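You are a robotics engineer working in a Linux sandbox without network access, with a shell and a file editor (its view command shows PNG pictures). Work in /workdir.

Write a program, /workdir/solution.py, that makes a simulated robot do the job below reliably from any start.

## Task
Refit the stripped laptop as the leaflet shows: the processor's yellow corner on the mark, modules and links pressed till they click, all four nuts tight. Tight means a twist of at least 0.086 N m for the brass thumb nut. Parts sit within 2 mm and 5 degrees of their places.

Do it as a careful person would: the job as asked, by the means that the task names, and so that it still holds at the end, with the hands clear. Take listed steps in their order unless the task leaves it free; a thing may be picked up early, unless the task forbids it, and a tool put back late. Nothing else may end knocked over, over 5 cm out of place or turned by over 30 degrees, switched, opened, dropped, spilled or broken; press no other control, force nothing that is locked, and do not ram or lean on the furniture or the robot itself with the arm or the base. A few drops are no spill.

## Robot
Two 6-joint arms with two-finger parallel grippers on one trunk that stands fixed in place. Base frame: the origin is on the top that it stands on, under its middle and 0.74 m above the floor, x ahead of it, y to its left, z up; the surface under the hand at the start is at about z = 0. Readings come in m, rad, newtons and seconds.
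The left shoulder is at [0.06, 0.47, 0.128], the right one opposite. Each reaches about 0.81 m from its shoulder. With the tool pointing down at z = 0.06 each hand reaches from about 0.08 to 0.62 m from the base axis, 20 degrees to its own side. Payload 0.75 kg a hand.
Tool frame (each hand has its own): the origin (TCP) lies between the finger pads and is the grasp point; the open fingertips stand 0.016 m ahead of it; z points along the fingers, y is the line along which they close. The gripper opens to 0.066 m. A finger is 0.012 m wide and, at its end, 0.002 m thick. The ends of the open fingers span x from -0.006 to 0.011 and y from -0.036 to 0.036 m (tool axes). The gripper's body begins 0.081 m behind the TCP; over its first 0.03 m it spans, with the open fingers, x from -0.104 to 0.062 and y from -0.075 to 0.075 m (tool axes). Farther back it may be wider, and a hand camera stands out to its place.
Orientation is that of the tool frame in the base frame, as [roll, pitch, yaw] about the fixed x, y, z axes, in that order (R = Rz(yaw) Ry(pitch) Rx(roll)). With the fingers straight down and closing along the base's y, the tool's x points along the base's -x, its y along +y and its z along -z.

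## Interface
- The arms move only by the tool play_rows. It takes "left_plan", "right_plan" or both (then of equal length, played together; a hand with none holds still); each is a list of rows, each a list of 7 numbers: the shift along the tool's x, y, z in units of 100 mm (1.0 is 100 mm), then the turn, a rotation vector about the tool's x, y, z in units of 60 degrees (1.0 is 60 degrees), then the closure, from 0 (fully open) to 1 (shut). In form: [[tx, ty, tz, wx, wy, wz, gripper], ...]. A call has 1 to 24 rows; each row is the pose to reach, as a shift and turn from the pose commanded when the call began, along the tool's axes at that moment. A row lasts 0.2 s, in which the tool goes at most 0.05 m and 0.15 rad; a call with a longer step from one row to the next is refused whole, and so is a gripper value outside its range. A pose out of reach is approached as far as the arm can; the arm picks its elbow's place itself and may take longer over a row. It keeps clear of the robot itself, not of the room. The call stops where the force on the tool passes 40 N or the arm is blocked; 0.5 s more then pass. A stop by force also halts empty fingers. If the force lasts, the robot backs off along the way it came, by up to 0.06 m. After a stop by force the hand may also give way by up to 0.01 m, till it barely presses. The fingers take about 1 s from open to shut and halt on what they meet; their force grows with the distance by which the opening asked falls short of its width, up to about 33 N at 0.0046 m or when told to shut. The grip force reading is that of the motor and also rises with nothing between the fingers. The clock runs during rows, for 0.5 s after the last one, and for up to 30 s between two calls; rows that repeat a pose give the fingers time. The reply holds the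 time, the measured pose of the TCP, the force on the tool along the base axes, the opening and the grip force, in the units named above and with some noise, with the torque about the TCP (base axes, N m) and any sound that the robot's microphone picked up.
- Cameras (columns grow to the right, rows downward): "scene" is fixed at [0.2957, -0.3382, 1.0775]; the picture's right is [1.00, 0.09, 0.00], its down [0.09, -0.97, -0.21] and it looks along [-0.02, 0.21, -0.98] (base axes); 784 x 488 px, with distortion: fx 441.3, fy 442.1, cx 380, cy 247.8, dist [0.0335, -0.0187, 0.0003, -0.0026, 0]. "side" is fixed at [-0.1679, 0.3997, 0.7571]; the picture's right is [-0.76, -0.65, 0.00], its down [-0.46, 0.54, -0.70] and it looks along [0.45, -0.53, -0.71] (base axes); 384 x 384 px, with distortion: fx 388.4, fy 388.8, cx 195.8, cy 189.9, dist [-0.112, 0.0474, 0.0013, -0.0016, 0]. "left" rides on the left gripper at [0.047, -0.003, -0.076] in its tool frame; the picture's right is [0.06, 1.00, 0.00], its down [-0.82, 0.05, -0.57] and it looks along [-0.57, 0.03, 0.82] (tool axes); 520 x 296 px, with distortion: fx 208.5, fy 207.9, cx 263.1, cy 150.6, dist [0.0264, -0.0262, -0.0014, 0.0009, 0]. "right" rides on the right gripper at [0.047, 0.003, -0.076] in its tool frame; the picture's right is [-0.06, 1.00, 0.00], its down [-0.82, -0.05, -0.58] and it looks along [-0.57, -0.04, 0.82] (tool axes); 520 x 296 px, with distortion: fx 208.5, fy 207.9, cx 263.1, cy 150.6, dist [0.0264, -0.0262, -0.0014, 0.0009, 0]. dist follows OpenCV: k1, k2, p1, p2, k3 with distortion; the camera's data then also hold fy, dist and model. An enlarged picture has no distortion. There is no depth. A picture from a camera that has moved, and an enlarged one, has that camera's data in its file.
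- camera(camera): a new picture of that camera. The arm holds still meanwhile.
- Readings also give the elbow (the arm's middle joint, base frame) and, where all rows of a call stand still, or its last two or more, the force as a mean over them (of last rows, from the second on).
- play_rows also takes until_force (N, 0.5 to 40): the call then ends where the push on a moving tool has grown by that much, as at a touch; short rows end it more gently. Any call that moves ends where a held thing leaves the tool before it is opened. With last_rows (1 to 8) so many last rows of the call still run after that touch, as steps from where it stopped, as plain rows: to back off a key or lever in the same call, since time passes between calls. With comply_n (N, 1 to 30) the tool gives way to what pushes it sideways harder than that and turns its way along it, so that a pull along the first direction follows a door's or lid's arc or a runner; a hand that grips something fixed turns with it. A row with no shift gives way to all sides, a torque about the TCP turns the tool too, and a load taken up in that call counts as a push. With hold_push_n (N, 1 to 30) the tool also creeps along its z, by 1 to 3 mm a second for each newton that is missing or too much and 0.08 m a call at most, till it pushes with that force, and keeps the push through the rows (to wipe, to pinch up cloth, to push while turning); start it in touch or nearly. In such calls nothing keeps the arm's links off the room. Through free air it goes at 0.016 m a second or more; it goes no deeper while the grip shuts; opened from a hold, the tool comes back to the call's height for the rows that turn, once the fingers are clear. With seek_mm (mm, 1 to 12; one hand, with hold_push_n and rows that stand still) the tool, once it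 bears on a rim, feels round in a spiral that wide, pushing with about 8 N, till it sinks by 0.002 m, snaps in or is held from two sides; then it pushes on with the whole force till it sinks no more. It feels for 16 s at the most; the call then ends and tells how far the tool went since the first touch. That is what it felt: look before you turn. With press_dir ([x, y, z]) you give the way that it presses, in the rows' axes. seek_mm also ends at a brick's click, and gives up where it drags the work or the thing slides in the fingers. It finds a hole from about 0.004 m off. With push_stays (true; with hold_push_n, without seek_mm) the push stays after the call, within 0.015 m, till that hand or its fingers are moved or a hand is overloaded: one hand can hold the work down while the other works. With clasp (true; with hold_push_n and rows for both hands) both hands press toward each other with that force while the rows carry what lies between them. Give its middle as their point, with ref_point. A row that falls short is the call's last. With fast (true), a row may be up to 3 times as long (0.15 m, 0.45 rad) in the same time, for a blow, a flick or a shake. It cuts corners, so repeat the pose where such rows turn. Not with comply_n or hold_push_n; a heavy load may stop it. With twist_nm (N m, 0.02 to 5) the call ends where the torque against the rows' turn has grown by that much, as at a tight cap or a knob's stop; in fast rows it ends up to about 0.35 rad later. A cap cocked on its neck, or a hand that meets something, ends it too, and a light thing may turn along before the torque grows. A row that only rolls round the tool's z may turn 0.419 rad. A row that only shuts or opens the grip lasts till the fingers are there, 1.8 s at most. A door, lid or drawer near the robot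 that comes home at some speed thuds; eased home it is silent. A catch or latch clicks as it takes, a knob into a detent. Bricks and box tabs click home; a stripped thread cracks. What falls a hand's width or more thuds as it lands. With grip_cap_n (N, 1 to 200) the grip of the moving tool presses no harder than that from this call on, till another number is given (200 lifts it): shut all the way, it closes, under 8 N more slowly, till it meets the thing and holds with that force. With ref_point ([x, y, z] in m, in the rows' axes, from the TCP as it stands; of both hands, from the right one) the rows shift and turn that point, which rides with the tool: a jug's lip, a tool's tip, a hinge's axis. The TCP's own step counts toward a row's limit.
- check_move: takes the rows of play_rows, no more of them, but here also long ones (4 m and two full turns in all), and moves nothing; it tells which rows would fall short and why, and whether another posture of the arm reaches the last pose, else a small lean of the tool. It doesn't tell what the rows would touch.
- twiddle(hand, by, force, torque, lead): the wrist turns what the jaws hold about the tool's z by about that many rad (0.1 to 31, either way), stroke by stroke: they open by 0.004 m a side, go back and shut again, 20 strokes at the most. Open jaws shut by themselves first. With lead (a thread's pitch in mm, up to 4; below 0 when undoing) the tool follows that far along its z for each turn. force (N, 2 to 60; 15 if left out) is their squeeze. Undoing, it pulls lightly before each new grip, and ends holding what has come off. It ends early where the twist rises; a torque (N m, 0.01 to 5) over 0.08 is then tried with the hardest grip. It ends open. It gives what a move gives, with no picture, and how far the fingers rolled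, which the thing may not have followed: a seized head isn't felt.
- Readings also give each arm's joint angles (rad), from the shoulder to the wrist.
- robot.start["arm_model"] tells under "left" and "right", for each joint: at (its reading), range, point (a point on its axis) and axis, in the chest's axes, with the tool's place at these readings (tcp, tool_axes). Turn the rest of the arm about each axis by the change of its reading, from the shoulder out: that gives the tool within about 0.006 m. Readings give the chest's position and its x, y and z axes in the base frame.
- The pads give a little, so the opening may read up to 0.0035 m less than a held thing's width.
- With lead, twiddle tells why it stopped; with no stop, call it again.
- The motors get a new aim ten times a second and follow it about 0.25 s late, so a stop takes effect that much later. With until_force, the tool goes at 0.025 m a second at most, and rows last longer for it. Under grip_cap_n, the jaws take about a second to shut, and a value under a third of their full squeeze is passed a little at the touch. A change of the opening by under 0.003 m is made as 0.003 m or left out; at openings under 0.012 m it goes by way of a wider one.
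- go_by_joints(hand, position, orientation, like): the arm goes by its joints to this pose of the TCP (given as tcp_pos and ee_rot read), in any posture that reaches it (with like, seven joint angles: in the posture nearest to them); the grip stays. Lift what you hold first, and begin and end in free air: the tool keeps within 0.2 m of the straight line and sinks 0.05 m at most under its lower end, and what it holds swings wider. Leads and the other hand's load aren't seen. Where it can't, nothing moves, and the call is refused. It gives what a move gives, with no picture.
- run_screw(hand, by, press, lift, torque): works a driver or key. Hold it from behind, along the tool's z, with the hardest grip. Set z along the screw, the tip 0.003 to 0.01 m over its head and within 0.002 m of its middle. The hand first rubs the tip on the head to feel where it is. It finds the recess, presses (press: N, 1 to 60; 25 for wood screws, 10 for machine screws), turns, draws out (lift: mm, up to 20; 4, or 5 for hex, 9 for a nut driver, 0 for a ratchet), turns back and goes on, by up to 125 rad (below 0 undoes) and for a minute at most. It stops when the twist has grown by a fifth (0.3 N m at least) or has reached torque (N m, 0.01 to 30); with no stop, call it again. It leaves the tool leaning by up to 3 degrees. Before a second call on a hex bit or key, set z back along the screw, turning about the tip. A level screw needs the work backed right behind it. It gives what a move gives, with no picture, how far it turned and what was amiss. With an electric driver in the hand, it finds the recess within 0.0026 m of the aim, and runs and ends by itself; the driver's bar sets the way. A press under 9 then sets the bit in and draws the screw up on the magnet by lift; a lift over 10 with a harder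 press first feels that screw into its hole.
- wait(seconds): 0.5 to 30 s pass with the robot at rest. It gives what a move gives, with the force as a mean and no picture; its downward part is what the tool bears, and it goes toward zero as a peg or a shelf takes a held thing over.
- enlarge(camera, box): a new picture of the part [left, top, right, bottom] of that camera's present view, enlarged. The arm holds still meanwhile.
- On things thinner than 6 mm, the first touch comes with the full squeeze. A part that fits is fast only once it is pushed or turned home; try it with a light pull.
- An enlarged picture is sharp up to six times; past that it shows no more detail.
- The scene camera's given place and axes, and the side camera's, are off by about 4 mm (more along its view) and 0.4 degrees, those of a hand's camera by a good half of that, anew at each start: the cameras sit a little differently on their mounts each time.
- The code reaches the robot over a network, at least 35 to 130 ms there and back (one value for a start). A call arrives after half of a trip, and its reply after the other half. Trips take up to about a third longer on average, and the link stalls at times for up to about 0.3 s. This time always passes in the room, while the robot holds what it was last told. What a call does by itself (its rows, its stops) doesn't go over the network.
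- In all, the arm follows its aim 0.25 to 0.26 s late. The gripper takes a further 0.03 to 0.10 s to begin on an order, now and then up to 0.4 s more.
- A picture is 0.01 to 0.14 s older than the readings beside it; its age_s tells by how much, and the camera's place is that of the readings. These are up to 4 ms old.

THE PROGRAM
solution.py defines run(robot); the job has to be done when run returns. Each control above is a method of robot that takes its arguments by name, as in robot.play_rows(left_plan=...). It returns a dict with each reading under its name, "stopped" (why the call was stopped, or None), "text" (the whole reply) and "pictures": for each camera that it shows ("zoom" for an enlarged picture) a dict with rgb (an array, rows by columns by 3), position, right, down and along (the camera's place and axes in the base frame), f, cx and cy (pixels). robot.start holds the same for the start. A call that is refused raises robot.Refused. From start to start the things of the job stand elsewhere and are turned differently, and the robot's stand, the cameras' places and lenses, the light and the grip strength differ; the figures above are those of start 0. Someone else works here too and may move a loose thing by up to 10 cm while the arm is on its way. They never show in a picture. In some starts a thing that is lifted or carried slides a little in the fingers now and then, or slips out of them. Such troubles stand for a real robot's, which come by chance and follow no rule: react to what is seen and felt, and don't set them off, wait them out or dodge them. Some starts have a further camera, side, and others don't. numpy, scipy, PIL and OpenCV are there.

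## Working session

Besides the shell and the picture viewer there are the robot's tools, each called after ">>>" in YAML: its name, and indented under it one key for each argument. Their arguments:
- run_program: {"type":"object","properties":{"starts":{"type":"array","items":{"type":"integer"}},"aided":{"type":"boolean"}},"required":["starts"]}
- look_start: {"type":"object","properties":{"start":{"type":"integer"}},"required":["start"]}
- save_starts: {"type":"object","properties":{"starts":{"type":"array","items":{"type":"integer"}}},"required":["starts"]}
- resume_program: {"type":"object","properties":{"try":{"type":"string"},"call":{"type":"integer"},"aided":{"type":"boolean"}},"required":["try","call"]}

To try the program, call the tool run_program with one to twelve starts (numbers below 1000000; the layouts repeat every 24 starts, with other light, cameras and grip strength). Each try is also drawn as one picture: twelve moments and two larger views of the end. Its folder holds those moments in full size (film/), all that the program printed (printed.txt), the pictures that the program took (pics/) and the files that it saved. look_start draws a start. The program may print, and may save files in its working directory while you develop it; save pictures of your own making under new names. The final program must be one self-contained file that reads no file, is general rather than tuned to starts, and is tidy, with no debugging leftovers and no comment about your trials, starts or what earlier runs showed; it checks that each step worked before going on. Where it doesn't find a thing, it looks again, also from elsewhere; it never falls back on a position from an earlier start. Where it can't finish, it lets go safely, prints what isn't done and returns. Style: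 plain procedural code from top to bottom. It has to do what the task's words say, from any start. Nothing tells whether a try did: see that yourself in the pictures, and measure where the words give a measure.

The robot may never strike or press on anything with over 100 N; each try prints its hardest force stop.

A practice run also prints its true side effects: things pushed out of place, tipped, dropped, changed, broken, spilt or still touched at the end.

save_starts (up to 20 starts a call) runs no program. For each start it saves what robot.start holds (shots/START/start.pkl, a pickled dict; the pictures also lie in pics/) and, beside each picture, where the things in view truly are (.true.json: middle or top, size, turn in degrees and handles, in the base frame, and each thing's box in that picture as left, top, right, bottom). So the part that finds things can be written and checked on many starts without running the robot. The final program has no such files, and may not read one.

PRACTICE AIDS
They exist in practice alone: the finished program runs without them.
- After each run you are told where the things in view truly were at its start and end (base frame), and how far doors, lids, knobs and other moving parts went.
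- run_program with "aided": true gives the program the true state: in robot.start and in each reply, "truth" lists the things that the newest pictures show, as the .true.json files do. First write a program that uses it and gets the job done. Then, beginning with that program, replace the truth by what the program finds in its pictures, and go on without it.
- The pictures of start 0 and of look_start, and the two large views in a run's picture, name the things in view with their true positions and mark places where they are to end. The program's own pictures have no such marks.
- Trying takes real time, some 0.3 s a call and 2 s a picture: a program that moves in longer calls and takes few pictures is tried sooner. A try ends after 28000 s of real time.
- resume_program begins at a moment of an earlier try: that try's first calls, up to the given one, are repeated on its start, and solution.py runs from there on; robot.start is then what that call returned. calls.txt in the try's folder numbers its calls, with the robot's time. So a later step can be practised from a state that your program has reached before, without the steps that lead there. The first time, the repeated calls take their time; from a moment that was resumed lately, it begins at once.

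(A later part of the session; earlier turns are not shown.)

```bash
cd /workdir && cat src/c_arm.py src/d_seeing.py
```

```text
# ------------------------------------------------------------------ the arms

HANDS = ("left", "right")
UPPER_ARM, FOREARM, HAND, WIDEST = (0.0595, 0, 0.3), 0.3, 0.1998, 0.066
DOWN, TIP = pose(turn=np.diag([-1.0, 1.0, -1.0])), pose([0, 0, 0.016])
STIFFNESS = np.array([43, 265, 227, 10, 37, 10.0])
# What may be amiss in an arm's readings: its six joints' zeros, its camera's mount, its stand and its fingers' seat.
ARM_DOUBT = np.r_[0.012, 0.02, 0.02, [0.05] * 3, [3 * MM] * 3, [0.005] * 3, [6 * MM] * 2, 2 * MM, 0.002, 0.002, 0.008,
                  1.2 * MM, 0.6 * MM, 0.5 * MM]
ARM_DRIFT = np.r_[[0.0003] * 3, [0.0006] * 3, [0] * 6, 0.25 * MM, 0.25 * MM, 0.1 * MM, 0, 0, 0.0005, 0, 0, 0]
NUDGE = np.r_[[0] * 12, 7 * MM, 7 * MM, 0, 0, 0, 0.02, 0, 0, 0]
VIEW_DOUBT = np.r_[0.12 * MM, 0.12 * MM, 0.35 * MM, 0.003, 0.003, 0.001]


def about(axis, angle):
    return pose(turn=np.eye(3)[axis] * angle)


def raised(place, height):
    return pose([0, 0, height]) @ place


def tool_at(arm, q):
    elbow = pose(arm["shoulder"]) @ about(2, q[0]) @ about(1, q[1]) @ pose(UPPER_ARM) @ about(1, q[2])
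    return elbow @ pose([0, 0, FOREARM], [0, 0, q[3]]) @ about(1, q[4]) @ pose([0, 0, HAND], [0, 0, q[5]])


def joints_at(arm, tool):
    """The joint angles, elbow up, for a pose of the tool; the arm is stretched toward a pose out of reach."""
    wrist = tool[:3, 3] - HAND * tool[:3, 2] - arm["shoulder"]
    upper, kink = norm(UPPER_ARM), np.arctan2(UPPER_ARM[0], UPPER_ARM[2])
    bend = np.arccos(np.clip((wrist @ wrist - upper ** 2 - FOREARM ** 2) / (2 * upper * FOREARM), -1, 1))
    waist = np.arctan2(wrist[1], wrist[0])
    lift = np.arctan2(norm(wrist[:2]), wrist[2]) - np.arctan2(FOREARM * np.sin(bend), upper + FOREARM * np.cos(bend))
    rest = (about(2, waist) @ about(1, lift + bend))[:3, :3].T @ tool[:3, :3]
    return np.array([waist, lift - kink, bend + kink, np.arctan2(rest[1, 2], rest[0, 2]),
                     np.arccos(np.clip(rest[2, 2], -1, 1)), np.arctan2(rest[2, 1], -rest[2, 0])])


def true_tool(arm, q=None, errors=None):
    """Where the tool truly is at these readings of the joints."""
    errors = arm["errors"] if errors is None else errors
    return pose(errors[12:15], errors[15:18]) @ tool_at(arm, (arm["q"] if q is None else q) + errors[:6]) @ pose(errors[18:])


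def mount(arm, errors):
    return pose(errors[6:9], errors[9:12]) @ arm["eye"]


def readings_for(arm, tool):
    """The readings of the joints at which the tool truly has this pose."""
    errors = arm["errors"]
    return joints_at(arm, inverse(pose(errors[12:15], errors[15:18])) @ tool @ pose(-errors[18:])) - errors[:6]


def read_tool(reply, hand):
    return pose(reply[hand + "_tcp_pos"], Rotation.from_euler("xyz", reply[hand + "_ee_rot"]).as_matrix())


def new_arm(start, hand):
    arm = {"hand": hand, "side": 1 if hand == "left" else -1, "closure": 0.0, "held": None, "busy": True,
           "lead": np.zeros(6),
           "shoulder": np.add(start["chest position"], start["arm_model"][hand]["point"][1]),
           "eye": inverse(read_tool(start, hand)) @ as_view(start["pictures"][hand])["pose"],
           "lens": as_view(start["pictures"][hand]), "errors": np.r_[[0] * 18, 1.4 * MM, 0, 0], "doubt": np.diag(ARM_DOUBT ** 2)}
    take_readings(arm, start)
    return arm


def take_readings(arm, reply):
    hand = arm["hand"]
    arm["q"] = joints_at(arm, read_tool(reply, hand))
    arm["opening"] = reply[hand + "_opening"]
    arm["force"] = np.array(reply.get(hand + "_mean force", reply[hand + "_force"]))
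    arm["twist"] = reply[hand + "_moment"][2]


def friction_leads(arm, q):
    """By how much each joint's command leads the joint while it turns backward, and forward."""
    tool = tool_at(arm, q)
    wrist, tip = [norm(carry(tool, [0, 0, -back])[:2] - arm["shoulder"][:2]) for back in (HAND, 0)]
    sag = np.array([0, 2 - 47 * wrist, -8.5, 0, 1 - 69 * (tip - wrist), 0])
    friction = np.array([2.6, 29 * wrist, 7, 3, 4, 3])
    return 0.001 * (sag - friction), 0.001 * (sag + friction)


def leads_toward(arm, start, goal, lead):
    """The leads for going from start to goal: by their friction for the joints that turn, else as they are."""
    backward, forward = friction_leads(arm, goal)
    return np.where(np.abs(goal - start) > 0.004, np.where(goal > start, forward, backward), lead)


def levers(arm):
    """How the fingertips shift and turn, in the base's axes, with each joint."""
    tool = true_tool(arm)
    steps = [gap(tool @ TIP, true_tool(arm, arm["q"] + step) @ TIP) for step in 1e-4 * np.eye(6)]
    return np.kron(np.eye(2), tool[:3, :3]) @ np.transpose(steps) / 1e-4


def row_between(start, goal, closure):
    return [*(gap(start, goal) / np.repeat([0.1, np.pi / 3], 3)).tolist(), closure]


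def play(cell, arm, aims, **options):
    """Play rows through the given commands (joint angles). Returns why they were stopped, or None."""
    way = [arm["q"] + arm["lead"]]
    for aim in aims:
        step = gap(tool_at(arm, way[-1]), tool_at(arm, aim))
        rows = max(norm(step[:3]) / 0.048, norm(step[3:]) / 0.146)
        way += list(np.linspace(way[-1], aim, int(1.4 * rows) + 2 if rows > 1 else 2)[1:])
    for first in range(1, len(way), 24):
        chunk, commanded = way[first:first + 24], tool_at(arm, way[first - 1])
        rows = [row_between(commanded, tool_at(arm, aim), arm["closure"]) for aim in chunk]
        reply = cell["robot"].play_rows(**{arm["hand"] + "_plan": rows}, **options)
        take_readings(arm, reply)
        cell["heard"] += [reply["heard"]] if "heard" in reply else []
        short = [key for key in reply if "out of reach" in key]
        arm["lead"] = np.zeros(6) if reply["stopped"] or short else chunk[-1] - arm["q"]
        if "left the tool" in str(reply["stopped"]):
            arm["held"] = None
        if reply["stopped"] or short:
            return reply["stopped"] or short[0]
    return None


def way_between(arm, start, goal):
    """Joint angles along a way on which the tool swings round the shoulder at an even radius and height."""
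    ends = [tool_at(arm, q) for q in (start, goal)]
    first, last = [(end[0, 3] - arm["shoulder"][0]) + 1j * (end[1, 3] - arm["shoulder"][1]) for end in ends]
    count = int(max(norm(ends[1][:3, 3] - ends[0][:3, 3]) / 0.006, np.abs(goal - start).max() / 0.025)) + 1
    way = []
    for share in np.arange(1, count) / count:
        tool = tool_at(arm, start + share * (goal - start))
        spot = (abs(first) + share * (abs(last) - abs(first))) * np.exp(1j * (np.angle(first) + share * np.angle(last / first)))
        tool[:3, 3] = [*(arm["shoulder"][:2] + [spot.real, spot.imag]), (1 - share) * ends[0][2, 3] + share * ends[1][2, 3]]
        way.append(joints_at(arm, tool))
    return way + [goal]


def move(cell, arm, *tools, pace=0.045):
    """Move the tool through true poses, at most pace a row, with each joint's command ahead of it by its friction."""
    way = [arm["q"]]
    for tool in tools:
        way += way_between(arm, way[-1], readings_for(arm, tool))
    lead, anchor, aims, pending = arm["lead"], arm["q"], [], None
    last = tool_at(arm, anchor + lead)
    for q in way[1:]:
        lead, anchor = leads_toward(arm, anchor, q, lead), np.where(np.abs(q - anchor) > 0.004, q, anchor)
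        step = gap(last, tool_at(arm, q + lead))
        if pending is not None and (norm(step[:3]) > pace or norm(step[3:]) > 0.14):
            aims.append(pending)
            last = tool_at(arm, pending)
        pending = q + lead
    return play(cell, arm, aims + [pending])


def miss(arm, target):
    """How far the fingertips are from where target has them."""
    return (true_tool(arm) @ TIP - target @ TIP)[:3, 3]


def steer(cell, arm, target, aside):
    """Come straight down to target in even steps, learning from each how far the commands must lead.

    Comes again from above till the fingertips end within aside of their line. Returns whether they do."""
    for slack in aside * np.array([1, 1, 1.3, 2]):
        off = miss(arm, target)
        if norm(off[:2]) > 2.5 * MM or off[2] < 7 * MM:
            move(cell, arm, raised(target, max(off[2], 11 * MM)), pace=0.01)
        top, forces = max(miss(arm, target)[2], 0), []
        arm["bias"], arm["unloaded"] = leads_toward(arm, arm["q"], readings_for(arm, target), arm["lead"]), 2.0
        for step, height in enumerate(np.linspace(top, 0, int(top / 0.003) + 2)[1:]):
            if play(cell, arm, [readings_for(arm, raised(target, height)) + arm["bias"]]) or arm["force"][2] > 9:
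                return False
            arm["bias"] = arm["bias"] + max(0.45, 1 / (step + 1.5)) * (arm["lead"] - arm["bias"])
            forces.append(arm["force"][2])
        arm["unloaded"] = max(np.median(forces), 1.5)
        if norm(miss(arm, target)[:2]) < slack:
            return True
    return False


def lower(cell, arm, target, beyond):
    """Go on down from where steer has led, till something bears the hand or it is by beyond under target."""
    height = (true_tool(arm, arm["q"] + arm["lead"] - arm["bias"]) @ TIP - target @ TIP)[2, 3]
    for _ in range(14):
        way_left = miss(arm, target)[2] + beyond
        height -= min(way_left, 2.5 * MM)
        if (way_left < 0.8 * MM or arm["force"][2] > arm["unloaded"] + 3.5
                or play(cell, arm, [readings_for(arm, raised(target, height)) + arm["bias"]])):
            break


def push(cell, arm, force):
    """Push straight down by so many newtons more, on something that the hand already touches."""
    return play(cell, arm, [arm["q"] + arm["lead"] - share * force * levers(arm)[2] / STIFFNESS for share in (0.5, 1)])


def relax(cell, arm):
    """Take all push off the hand, where it is."""
    return play(cell, arm, [arm["q"] + np.mean(friction_leads(arm, arm["q"]), axis=0)] * 2)


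def set_opening(cell, arm, opening):
    arm["closure"] = float(np.clip((WIDEST - opening) / WIDEST, 0, 1))
    return play(cell, arm, [arm["q"] + arm["lead"]] * 3)


# ------------------------------------------------------------------ looking

SURE, LIKELY = 0.6, 0.35


def enlarged(cell, camera, lens, points=None):
    """A new picture without distortion: the camera's whole view, or the part of it that holds these points."""
    size = np.array(lens["rgb"].shape[1::-1])
    spots = np.array([[0, 0], size]) if points is None else np.clip(project(lens, points), 0, size)
    half = size / 2 * np.clip((np.ptp(spots, axis=0) / size).max(), 1 / 6, 1)
    middle = np.clip((spots.min(axis=0) + spots.max(axis=0)) / 2, half, size - half)
    frame = np.r_[middle - half, middle + half].round().astype(int).tolist()
    return as_view(cell["robot"].enlarge(camera=camera, box=frame)["pictures"]["zoom"])


def camera_at(arm, q, errors):
    return true_tool(arm, q, errors) @ mount(arm, errors)


def look(cell, arm, points=None):
    """A picture of the hand's camera, with its true pose and with what the fingers hide."""
    view = enlarged(cell, arm["hand"], dict(arm["lens"], pose=camera_at(arm, arm["q"], arm["errors"])), points)
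    view["q"] = joints_at(arm, view["pose"] @ inverse(arm["eye"]))
    view["pose"] = camera_at(arm, view["q"], arm["errors"])
    view["blind"] = [carry(inverse(mount(arm, arm["errors"])), (bulk + [0, arm["opening"] / 2, 0]) * [1, side, 1])
                     for bulk in FINGER_BULK for side in (-1, 1)]
    return view


def corners(model, place, margin=0.0):
    low, high = model["low"] - margin, model["high"] + margin
    return carry(place, [(x, y, z) for x in (low[0], high[0]) for y in (low[1], high[1]) for z in (low[2], high[2])])


def cropped(view, points):
    size = np.array(view["rgb"].shape[1::-1])
    spots = project(view, points)
    first = np.clip(spots.min(axis=0), 0, size - 24).astype(int)
    last = np.clip(spots.max(axis=0), first + 24, size).astype(int)
    return dict(view, rgb=view["rgb"][first[1]:last[1], first[0]:last[0]], centre=view["centre"] - first)


def learn(arm, view, model, place=None, covers=()):
    """Fit a model whose place is known (the tool's, if none is given), and lay what differs to the arm's errors.

    A fit well off the expected place counts only where it is clearly better: then the laptop has been nudged."""
    def seen(errors):
        return inverse(camera_at(arm, view["q"], errors)) @ (true_tool(arm, view["q"], errors) if place is None else place)

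    def attempt(guess, search, nudge):
        unsure = arm["doubt"] + np.diag(ARM_DRIFT ** 2 + (nudge * NUDGE) ** 2)
        doubt = slope @ unsure @ slope.T + lever @ np.diag(VIEW_DOUBT ** 2) @ lever.T
        found, share, knowledge = fit([view], model, guess, doubt, search, covers, prior)
        return found, share - 0.07 * bool(nudge), 0.2 * knowledge, unsure, doubt

    expected = seen(arm["errors"])
    slope = np.transpose([gap(expected, seen(arm["errors"] + step)) for step in 1e-5 * np.eye(len(ARM_DOUBT))]) / 1e-5
    view["pose"] = camera_at(arm, view["q"], arm["errors"])
    prior = view["pose"] @ expected
    tip = inverse(prior) @ true_tool(arm, view["q"]) @ TIP
    lever = np.transpose([gap(np.eye(4), tip @ pose(step[:3], step[3:]) @ inverse(tip)) for step in 1e-5 * np.eye(6)]) / 1e-5
    spread = np.sqrt(np.trace((slope @ arm["doubt"] @ slope.T)[:2, :2]))
    best = attempt(prior, np.clip(4 * spread, 0.002, 0.016), 0)
    for shift in sorted(((u, v, 0) for u in range(-2, 3) for v in range(-2, 3)), key=norm)[:21]:
        if best[1] < 0.5:
            best = max(best, attempt(prior @ pose(0.014 * np.array(shift)), 0.012, 3), key=by_score)
    sideways = [(2.7 * MM, 0, 0), (-2.7 * MM, 0, 0), (0, 2.7 * MM, 0), (0, -2.7 * MM, 0)]
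    best = max([best] + [attempt(best[0] @ pose(shift), 0.002, 1) for shift in sideways], key=by_score)
    found, share, knowledge, unsure, doubt = best
    if share < 0.4:
        return False
    gain = unsure @ slope.T
    arm["errors"] = arm["errors"] + gain @ np.linalg.solve(doubt, gap(prior, found))
    unsure = unsure - gain @ knowledge @ np.linalg.solve(np.eye(6) + doubt @ knowledge, gain.T)
    arm["doubt"] = (unsure + unsure.T) / 2
    view["pose"] = camera_at(arm, view["q"], arm["errors"])
    return True


def discord(view, model, place, covers):
    """How unlike the model's colours are those that the view shows on its upper faces."""
    faces = paint(view, model, place)
    faces[hidden_pixels(view, covers)] = -1
    kernel = np.ones((3, 3), np.uint8)
    faces[cv2.erode(faces, kernel) != cv2.dilate(faces, kernel)] = -1
    offs, weights = [], []
    for face, area in zip(*np.unique(faces[(faces >= 0) & (faces % 2 == 0)], return_counts=True)):
        off = tints(np.median(view["rgb"][faces == face], axis=0)) - tints(model["colours"][face])
        offs.append(off * [0.6, 0.6, 0.2] if model["shiny"][face] else off)
        weights.append(area ** 0.25)
    if not offs:
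        return 1.0
    offs = np.array(offs)
    offs[:, 2] -= np.clip(np.average(offs[:, 2], weights=weights), -0.2, 0.2)
    return float(np.average(np.minimum(np.linalg.norm(offs, axis=1), 1), weights=weights))


def match(views, model, guess, doubt, search, covers=(), prior=None):
    """The fitted pose, and a score that is near 1 where edges and colours suit."""
    views = [cropped(view, corners(model, guess, 1.5 * search + 5 * MM)) for view in views]
    place, share, _ = fit(views, model, guess, doubt, search, covers, prior)
    return place, share - 0.7 * discord(views[-1], model, place, covers)


def by_score(found):
    return found[1]


def levelled(place):
    return pose(place[:3, 3], [0, 0, heading(place)])


def recognise(views, kind, guess, search, covers=()):
    """The likeliest pose near guess of a thing that may lie aslant, or turned so that it looks much the same."""
    def attempt(place, reach, tilt):
        found, score = match(views, kind["model"], place, [reach, reach, 0.006, tilt, tilt, 0.15], reach, covers)
        return found, score - 0.4 * tilt

    def turned(place, tilt):
        return [attempt(place @ pose(kind["pivot"], [0, 0, turn]) @ pose(-kind["pivot"]), 0.003, tilt) for turn in kind["alike"]]

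    flat = attempt(levelled(guess), search, 0.005)
    best = max([flat] + turned(flat[0], 0.005), key=by_score)
    middle = (kind["model"]["low"] + kind["model"]["high"]) / 2
    tilts = [(0, 0)] + [(0.22, 0), (-0.22, 0), (0, 0.22), (0, -0.22)] * int(best[1] < SURE)
    aslant = max([attempt(guess, search, 0.15)]
                 + [attempt(best[0] @ pose(middle, [a, b, 0]) @ pose(-middle), search, 0.15) for a, b in tilts], key=by_score)
    return best if best[1] > aslant[1] else max([aslant] + turned(aslant[0], 0.15), key=by_score)


def sightings(view, kind, around, reach, count):
    """Where within reach of a point the view seems to show things of this kind, with a score for each."""
    model, places = kind["model"], []
    turns = np.arange(0, 1 if kind["round"] else 360, 10) * DEG
    span = norm(model["high"] - model["low"])
    for rough, _ in likely_places(view, model, pose(around), reach, turns[::2], 2 * count + 4, 14 + 90 * span):
        nearby = cropped(view, corners(model, rough, 0.7 * span))
        places += likely_places(nearby, model, pose(rough[:3, 3]), 0.15 * span, turns, 1, 45)
    return [recognise([view], kind, place, 0.005) for place, _ in sorted(places, key=by_score)[::-1][:count]]


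def overview(cell):
    """The scene camera's picture of the work place, put together from enlarged pieces."""
    lens, times = cell["scene"], 3
    size = np.array(lens["rgb"].shape[1::-1])
    whole = dict(lens, f=lens["f"] * times, centre=(lens["centre"] + 0.5) * times - 0.5,
                 rgb=np.zeros((*size[::-1] * times, 3), np.float32))
    area = np.stack(np.meshgrid(np.linspace(-0.53, 0.53, 40), np.linspace(-0.3, 0.33, 30), [0.0]), axis=-1)
    spots = np.clip(project(lens, carry(cell["laptop"], area.reshape(-1, 3))), 0, size - 1)
    step = size / times - 12
    first = spots.min(axis=0)
    for piece in np.unique((spots - first) // step, axis=0):
        corner = np.clip(first + piece * step - 6, 0, size - size / times)
        frame = np.r_[corner, corner + size / times].astype(int).tolist()
        view = as_view(cell["robot"].enlarge(camera="scene", box=frame)["pictures"]["zoom"])
        scale = whole["f"] / view["f"]
        cv2.warpAffine(view["rgb"], np.c_[scale * np.eye(2), whole["centre"] - scale * view["centre"]],
                       tuple(size * times), whole["rgb"], cv2.INTER_LINEAR, cv2.BORDER_TRANSPARENT)
    return whole
```

```bash
cd /workdir && cat src/e_planning.py src/f_finding.py
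```

```text
# ------------------------------------------------------------------ choosing how to hold things and where to go

LEANS = np.radians([0, 10, -10, 20, -20, 28, -28, 35, -35])
SAFE_HEIGHT = 0.052


def relief(cell, without=None):
    """The height in mm of all that is known to lie about, on a millimetre grid round the laptop."""
    standing = [(cell["mat"], cell["laptop"]), (cell["bench"], cell["laptop"])] + cell["rests"]
    standing += [(thing["kind"]["model"], thing["pose"]) for thing in cell["loose"] if thing is not without]
    tops = []
    for model, place in standing:
        points = carry(inverse(cell["laptop"]) @ place, model["walls"][:, 0]) / MM
        tops += [points[first:last] for first, last in model["runs"]]
    heights = np.zeros((1500, 1500), np.uint8)
    for top in sorted(tops, key=lambda top: top[:, 2].max()):
        fill(heights, top[None, :, :2] + 750, round(top[:, 2].max()))
    return cv2.dilate(heights, np.ones((3, 3), np.uint8))


def clearance(cell, heights, points):
    """How far the points are above what lies under them."""
    points = carry(inverse(cell["laptop"]), points)
    column, row = np.clip(points[:, :2] / MM + 750.5, 0, 1499).astype(int).T
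    return points[:, 2] - heights[row, column] * MM


def both_fingers(tool, opening):
    right = FINGERTIP + [0, opening / 2, 0]
    return carry(tool, np.r_[right, right * [1, -1, 1]])


def room_behind(cell, points):
    """How far the points are from the leaflet, which leans back behind the mat, and from the wall beyond it."""
    u, v, z = carry(inverse(cell["laptop"]), points).T
    leaflet = np.maximum(0.87 * (0.218 + 0.57 * z - v), np.maximum(np.abs(u) - 0.255, z - 0.28))
    return np.minimum(leaflet, 0.41 - v).min()


def strain(cell, arm, tool):
    """How awkward a pose is for the arm: 0 at ease, and infinite where it cannot or must not go."""
    q, body = readings_for(arm, tool), carry(tool, GRIPPER_BODY)
    margins = np.array([(q[2] - 0.62) / 0.45, (3.0 - q[2]) / 0.2, (1.17 - q[1]) / 0.08,
                        (76 * DEG + arm["side"] * q[0]) / (7 * DEG), (2.3 - abs(q[3])) / 0.8,
                        (q[4] - 0.35) / 0.4, (2.15 - q[4]) / 0.12, (2.9 - abs(q[5])) / 0.5,
                        (norm(tool[:2, 3] - arm["shoulder"][:2]) - 0.115) / 0.09,
                        (np.linalg.norm(body[:, :2], axis=1).min() - 0.04) / 0.04,
                        (room_behind(cell, body) - 0.008) / 0.02])
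    return np.inf if margins.min() < 0 else float((np.maximum(1 - margins, 0) ** 2).sum())


def hold_for(grip, flip, lean):
    """The tool's pose in the part's frame. A leaning finger has its lowest corner near the point of the grip."""
    u, v, tip, _, along_u, _ = grip
    slant = np.clip(lean / (20 * DEG), -1, 1)
    tip += (5.1 - 4.1 * abs(slant)) * abs(np.sin(lean))
    facing = pose(np.array([u, v, tip]) * MM, [0, 0, flip + along_u * np.pi / 2])
    return facing @ DOWN @ about(1, lean) @ pose(np.array([4.1 * slant - 2.4, 0, -16]) * MM)


def roomiest(cell, heights, tool, width, spares):
    """The widest of the openings that lets the fingertips in as low as any, and how far they are from touching."""
    openings = [min(width + spare * MM, WIDEST) for spare in spares]
    rooms = [min(clearance(cell, heights, both_fingers(tool, (each + width) / 2)).min(),
                 clearance(cell, heights, both_fingers(tool, each)).min(), 0.002) for each in openings]
    best = int(np.argmax(np.array(rooms) > max(rooms) - 0.3 * MM))
    return openings[best], rooms[best]


def cost_at(cell, arm, heights, place, hold, width):
    """What speaks against having the part at place in this hold, with the opening that suits there."""
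    tool = place @ hold
    cost = strain(cell, arm, tool) + strain(cell, arm, raised(tool, 0.03))
    if cost == np.inf or clearance(cell, heights, carry(tool, GRIPPER_BODY[:-1])).min() < 0.008:
        return np.inf, WIDEST, 0.0
    opening, room = roomiest(cell, heights, tool, width, (16, 11, 7))
    return cost + 40 * max(0.0, width + 0.011 - opening), opening, room


def ways_to_take(cell, thing, place, heights):
    """Every hold in which a hand can take the thing from this place, the easiest first."""
    kind, ways = thing["kind"], []
    flips = np.arange(0, 360, 15 if kind["round"] else 180) * DEG
    for arm in cell["arms"]:
        for rank, grip in enumerate(kind["grips"]):
            for lean in LEANS[5:] if kind["toppled"] else LEANS:
                for flip in flips:
                    hold, width = hold_for(grip, flip, lean), grip[5] * MM
                    cost, opening, room = cost_at(cell, arm, heights, place, hold, width)
                    if cost < np.inf:
                        lift = np.clip(1.2 * MM - room, 0, (grip[3] - grip[2]) * MM)
                        cost += 0.3 * rank + 2 * lean ** 2 - 0.3 * lean + 150 * lift + 1000 * max(0.0, -room - lift)
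                        ways.append({"arm": arm, "hold": raised(hold, lift), "width": width, "opening": opening,
                                     "lean": lean, "cost": cost + 0.15 * np.abs(readings_for(arm, place @ hold) - arm["q"]).max()})
    return sorted(ways, key=lambda way: way["cost"])


def best_goal(cell, way, goals, heights):
    """Of the (pose, cost) goals, the one that is best reached in this hold: its whole cost and its pose."""
    best = np.inf, None
    for goal, extra in goals:
        if extra < best[0]:
            cost, _, room = cost_at(cell, way["arm"], heights, goal, way["hold"], way["width"])
            cost += extra + 1500 * max(0.0, -room - 1.5 * MM)
            best = (cost, goal) if cost < best[0] else best
    return best


def best_way(cell, thing, place, goals, heights, upright=False, checked=False):
    """The easiest way to bring the thing from place to one of the goals in one hold, or None."""
    best = {"cost": np.inf}
    ways = [way for way in ways_to_take(cell, thing, place, heights) if not upright or way["lean"] == 0]
    for way in ways[:40]:
        if way["cost"] < best["cost"]:
            cost, goal = best_goal(cell, way, goals, heights)
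            if way["cost"] + cost < best["cost"] and (not checked or can_reach(cell, way["arm"], place @ way["hold"])):
                best = dict(way, cost=way["cost"] + cost, goal=goal)
    return best if best["cost"] < np.inf else None


def can_reach(cell, arm, tool):
    """Ask the robot whether the arm gets to this pose without meeting its own body."""
    way = [tool_at(arm, arm["q"])]
    for stage in (raised(tool, 0.06), tool):
        q = way_between(arm, joints_at(arm, way[-1]), readings_for(arm, stage))
        way += [tool_at(arm, q[k]) for k in np.linspace(0, len(q) - 1, 6).astype(int)[1:]]
    rows = [row_between(tool_at(arm, arm["q"] + arm["lead"]), each, arm["closure"]) for each in way[1:]]
    answer = cell["robot"].check_move(**{arm["hand"] + "_plan": rows})
    short = "".join(str(why) for key, why in answer.items() if "fall short" in key)
    return not ("robot's body" in short and str(len(rows)) in short.split("(")[0])


def spun(kind, place):
    """The poses that are as good as place: for a round thing, any turn of it."""
    return [place @ about(2, turn) for turn in np.arange(0, 360, 20 if kind["round"] else 360) * DEG]


def landings(cell, thing, heights):
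    """Places in the battery's bay, or on the battery once that is in, where the thing can be set down for a new hold."""
    kind, places = thing["kind"], []
    for u in (0, -35, 35, -65, 65):
        for turn in np.arange(0, 1 if kind["round"] else 360, 45) * DEG:
            place = cell["laptop"] @ pose([u * MM, -70 * MM, 0], [0, 0, turn])
            under = -clearance(cell, heights, carry(place, kind["model"]["points"] * [1.3, 1.15, 0]))
            if np.ptp(under) < 0.5 * MM:
                places.append(raised(place, under.max()))
    return places


def plan(cell, thing, seat):
    """How to take the thing: straight to its seat where one hold serves for both, else to a landing on the way."""
    kind, heights = thing["kind"], relief(cell, thing)
    if kind["toppled"]:
        tipped = [each @ pose([0, 0, 8.5 * MM], [0, np.pi / 3, 0]) @ pose([0, 0, -7.5 * MM], [0, 0, flip])
                  for each in landings(cell, thing, heights) for flip in (0, np.pi)]
        way = best_way(cell, thing, thing["pose"], [(each, 0.0) for each in tipped], heights, False, True)
        return way and dict(way, final=False)
    seats = [(each, 0.0) for each in spun(kind, seat)]
    direct = best_way(cell, thing, thing["pose"], seats, heights, kind["round"], True)
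    if direct and direct["cost"] < 3.5:
        return dict(direct, final=True)
    stages = []
    for place in landings(cell, thing, heights):
        onward = best_way(cell, thing, place, seats, heights, kind["round"])
        if onward:
            stages += [(each, onward["cost"] + 2.5) for each in spun(kind, place)]
    relay = best_way(cell, thing, thing["pose"], sorted(stages, key=by_score), heights, False, True)
    if direct and (not relay or direct["cost"] < relay["cost"]):
        return dict(direct, final=True)
    return relay and dict(relay, final=False)


def outline_of(arm, tool):
    """Points of the gripper and of what it holds."""
    held = [corners(arm["held"]["kind"]["model"], tool @ inverse(arm["hold"]))] if arm["held"] else []
    return np.vstack([carry(tool, GRIPPER_BODY), both_fingers(tool, arm["opening"])] + held)


def travel(cell, arm, tool):
    """Go to a pose over everything on the table, low, and clear of the leaflet. The other arm makes room."""
    for other in cell["arms"]:
        if other is not arm and other["busy"]:
            park(cell, other)
    arm["busy"] = True
    here = true_tool(arm)
    if norm(gap(here, tool)[:3]) < 0.045 and norm((tool - here)[:2, 3]) < 0.022 and norm(gap(here, tool)[3:]) < 0.3:
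        return move(cell, arm, tool, pace=0.015)
    routes = []
    for radius in (1.0, 0.44, 0.36):
        stops = [raised(end, max(0.0, SAFE_HEIGHT - outline_of(arm, end)[:, 2].min())) for end in (here, tool)]
        for k, end in enumerate(stops[:]):
            out = np.r_[end[:2, 3] - arm["shoulder"][:2], 0]
            stops.insert(k + 1, pose(-out * max(0.0, 1 - radius / norm(out))) @ end)
        joints = [readings_for(arm, stop) for stop in stops]
        passed = [outline_of(arm, true_tool(arm, q)) for a, b in zip(joints, joints[1:]) for q in way_between(arm, a, b)[::3]]
        extra = max(0.0, SAFE_HEIGHT - np.vstack(passed)[:, 2].min())
        routes.append(([raised(stop, extra) for stop in stops], min(room_behind(cell, np.vstack(passed)), 0.015)))
        if routes[-1][1] >= 0.015:
            break
    stops = max(routes, key=by_score)[0]
    return move(cell, arm, *stops) or move(cell, arm, tool, pace=0.015)


def park(cell, arm, outward=0.06):
    """Put the arm aside, out of the scene camera's and the other arm's way, with its command set to its readings."""
    place = pose(arm["shoulder"] + [0.17, arm["side"] * outward, 0.12], [0, 0, np.arctan2(arm["side"] * outward, 0.17)])
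    here = true_tool(arm)
    move(cell, arm, raised(here, max(0.0, 0.1 - here[2, 3])), place @ DOWN)
    arm["busy"] = outward < 0
    here = tool_at(arm, arm["q"])
    with suppress(cell["robot"].Refused):
        take_readings(arm, cell["robot"].go_by_joints(hand=arm["hand"], position=here[:3, 3].tolist(),
                                                     orientation=Rotation.from_matrix(here[:3, :3]).as_euler("xyz").tolist()))
        arm["lead"] = np.zeros(6)


# ------------------------------------------------------------------ finding the laptop and the parts

SCENE_DOUBT = [0.02, 0.02, 0.008, 0.003, 0.003, 0.05]


def find_laptop(cell):
    """Find the laptop with the scene camera. Returns the overview, or None."""
    view, rest = enlarged(cell, "scene", cell["scene"]), pose([0.3, 0, 0], [0, 0, -np.pi / 2])
    guesses = likely_places(view, cell["bench"], rest, (0.15, 0.3), np.arange(-20, 21, 4) * DEG, 4, 110)
    found = [match([view], cell["bench"], guess, SCENE_DOUBT, 0.012) for guess, _ in guesses]
    cell["laptop"] = max(found, key=by_score, default=[rest])[0]
    whole = overview(cell)
    place, score = match([whole], cell["bench"], cell["laptop"], SCENE_DOUBT, 0.004)
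    cell["laptop"] = pose([*place[:2, 3], 0], [0, 0, heading(place)])
    return whole if score > 0.25 else None


def survey_table(cell, view):
    """Set the scene camera's pose right by the laptop, and look for the missing parts in its overview."""
    place, score = max((match([view], cell["bench"], cell["laptop"], SCENE_DOUBT, reach) for reach in (0.004, 0.012)), key=by_score)
    if score > 0.25:
        cell["scene"]["pose"] = view["pose"] = cell["laptop"] @ inverse(place) @ view["pose"]
    survey(cell, view, carry(cell["laptop"], [0, 0.015, 0.009]), (0.32, 0.53))


def calibrate(cell, arm):
    """Learn the arm's errors from its fingertips and from views of the laptop in unlike postures."""
    views = []
    for u, v, turn, lean in [(150, 0, 1.5, 0), (100, -60, 1.5, 0), (40, -60, -0.75, 0.4), (150, -60, -0.75, 0.4),
                             (150, 60, -1.5, 0.4), (150, 60, -2.3, -0.35)]:
        spot = carry(cell["laptop"], [-u * MM * arm["side"], v * MM, 0.1])
        inward = np.arctan2(*(arm["shoulder"] - spot)[1::-1])
        tool = pose(spot, [0, 0, inward + turn * arm["side"]]) @ DOWN @ about(1, lean)
        if strain(cell, arm, tool) < np.inf and not travel(cell, arm, tool):
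            if not views:
                tips = dict(look(cell, arm, both_fingers(true_tool(arm), arm["opening"] + 0.02)), blind=[])
                learn(arm, tips, fingertips(arm["opening"]))
            views.append(look(cell, arm))
            learn(arm, views[-1], cell["bench"], cell["laptop"])
    if len(views) < 3:
        return False
    arm["doubt"] = np.diag(ARM_DOUBT ** 2)
    learn(arm, tips, fingertips(arm["opening"]))
    return sum(learn(arm, view, cell["bench"], cell["laptop"]) for view in views) > 2


def overlap(one, other):
    """Whether two sightings are of the same thing: the middle of one lies on the other."""
    for a, b in ((one, other), (other, one)):
        model = a["kind"]["model"]
        spot = (inverse(a["pose"]) @ b["pose"])[:2, 3]
        if (spot > 0.9 * model["low"][:2]).all() and (spot < 0.9 * model["high"][:2]).all():
            return True
    return False


def missing(cell, name):
    return len(cell["kinds"][name]["seats"]) > sum(thing["kind"]["name"] == name for thing in cell["loose"] + cell["fitted"])


def survey(cell, view, around, reach):
    """Add to the known loose things those that are still missing and that the view shows within reach of a point."""
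    candidates = []
    for kind in cell["kinds"].values():
        if missing(cell, kind["name"]):
            for place, score in sightings(view, kind, around, reach, len(kind["seats"]) + 2):
                candidates.append(({"kind": kind, "pose": place}, score))
    for thing, score in sorted(candidates, key=lambda each: (each[0]["kind"]["name"] == "nut", -each[1])):
        name = thing["kind"]["name"]
        known = cell["loose"] + [other for other in cell["fitted"] + cell["mirages"] if other["kind"]["name"] == name]
        if score > 0.25 and missing(cell, name) and not any(overlap(thing, other) for other in known):
            cell["loose"].append(thing)


def nearest(cell, name, seat):
    things = [thing for thing in cell["loose"] if thing["kind"]["name"] == name]
    return min(things, key=lambda thing: norm(gap(thing["pose"], seat)[:3]), default=None)


def search(cell, name, seat):
    """A loose thing of this name: one that is known, else one that the scene camera or a hand's camera finds."""
    for outward in (0.06, -0.17):
        if nearest(cell, name, seat) is None:
            for arm in cell["arms"]:
                park(cell, arm, outward)
            survey_table(cell, overview(cell))
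    for arm in cell["arms"]:
        for swing, radius in [(swing, radius) for radius in (0.3, 0.48) for swing in (-1.2, -0.75, -0.3, 0.15)]:
            turn = pose(arm["shoulder"] * [1, 1, 0], [0, 0, swing * arm["side"]])
            tool = turn @ pose([radius, 0, 0.16], [0, 0, np.pi]) @ DOWN
            if nearest(cell, name, seat) is None and strain(cell, arm, tool) < np.inf:
                travel(cell, arm, tool)
                set_opening(cell, arm, WIDEST)
                survey(cell, look(cell, arm), carry(turn, [radius, 0, 0.009]), 0.22)
    if nearest(cell, name, seat) is None:
        cell["mirages"] = []
    return nearest(cell, name, seat)


def forget(cell, thing):
    cell["loose"] = [other for other in cell["loose"] if other is not thing]
```

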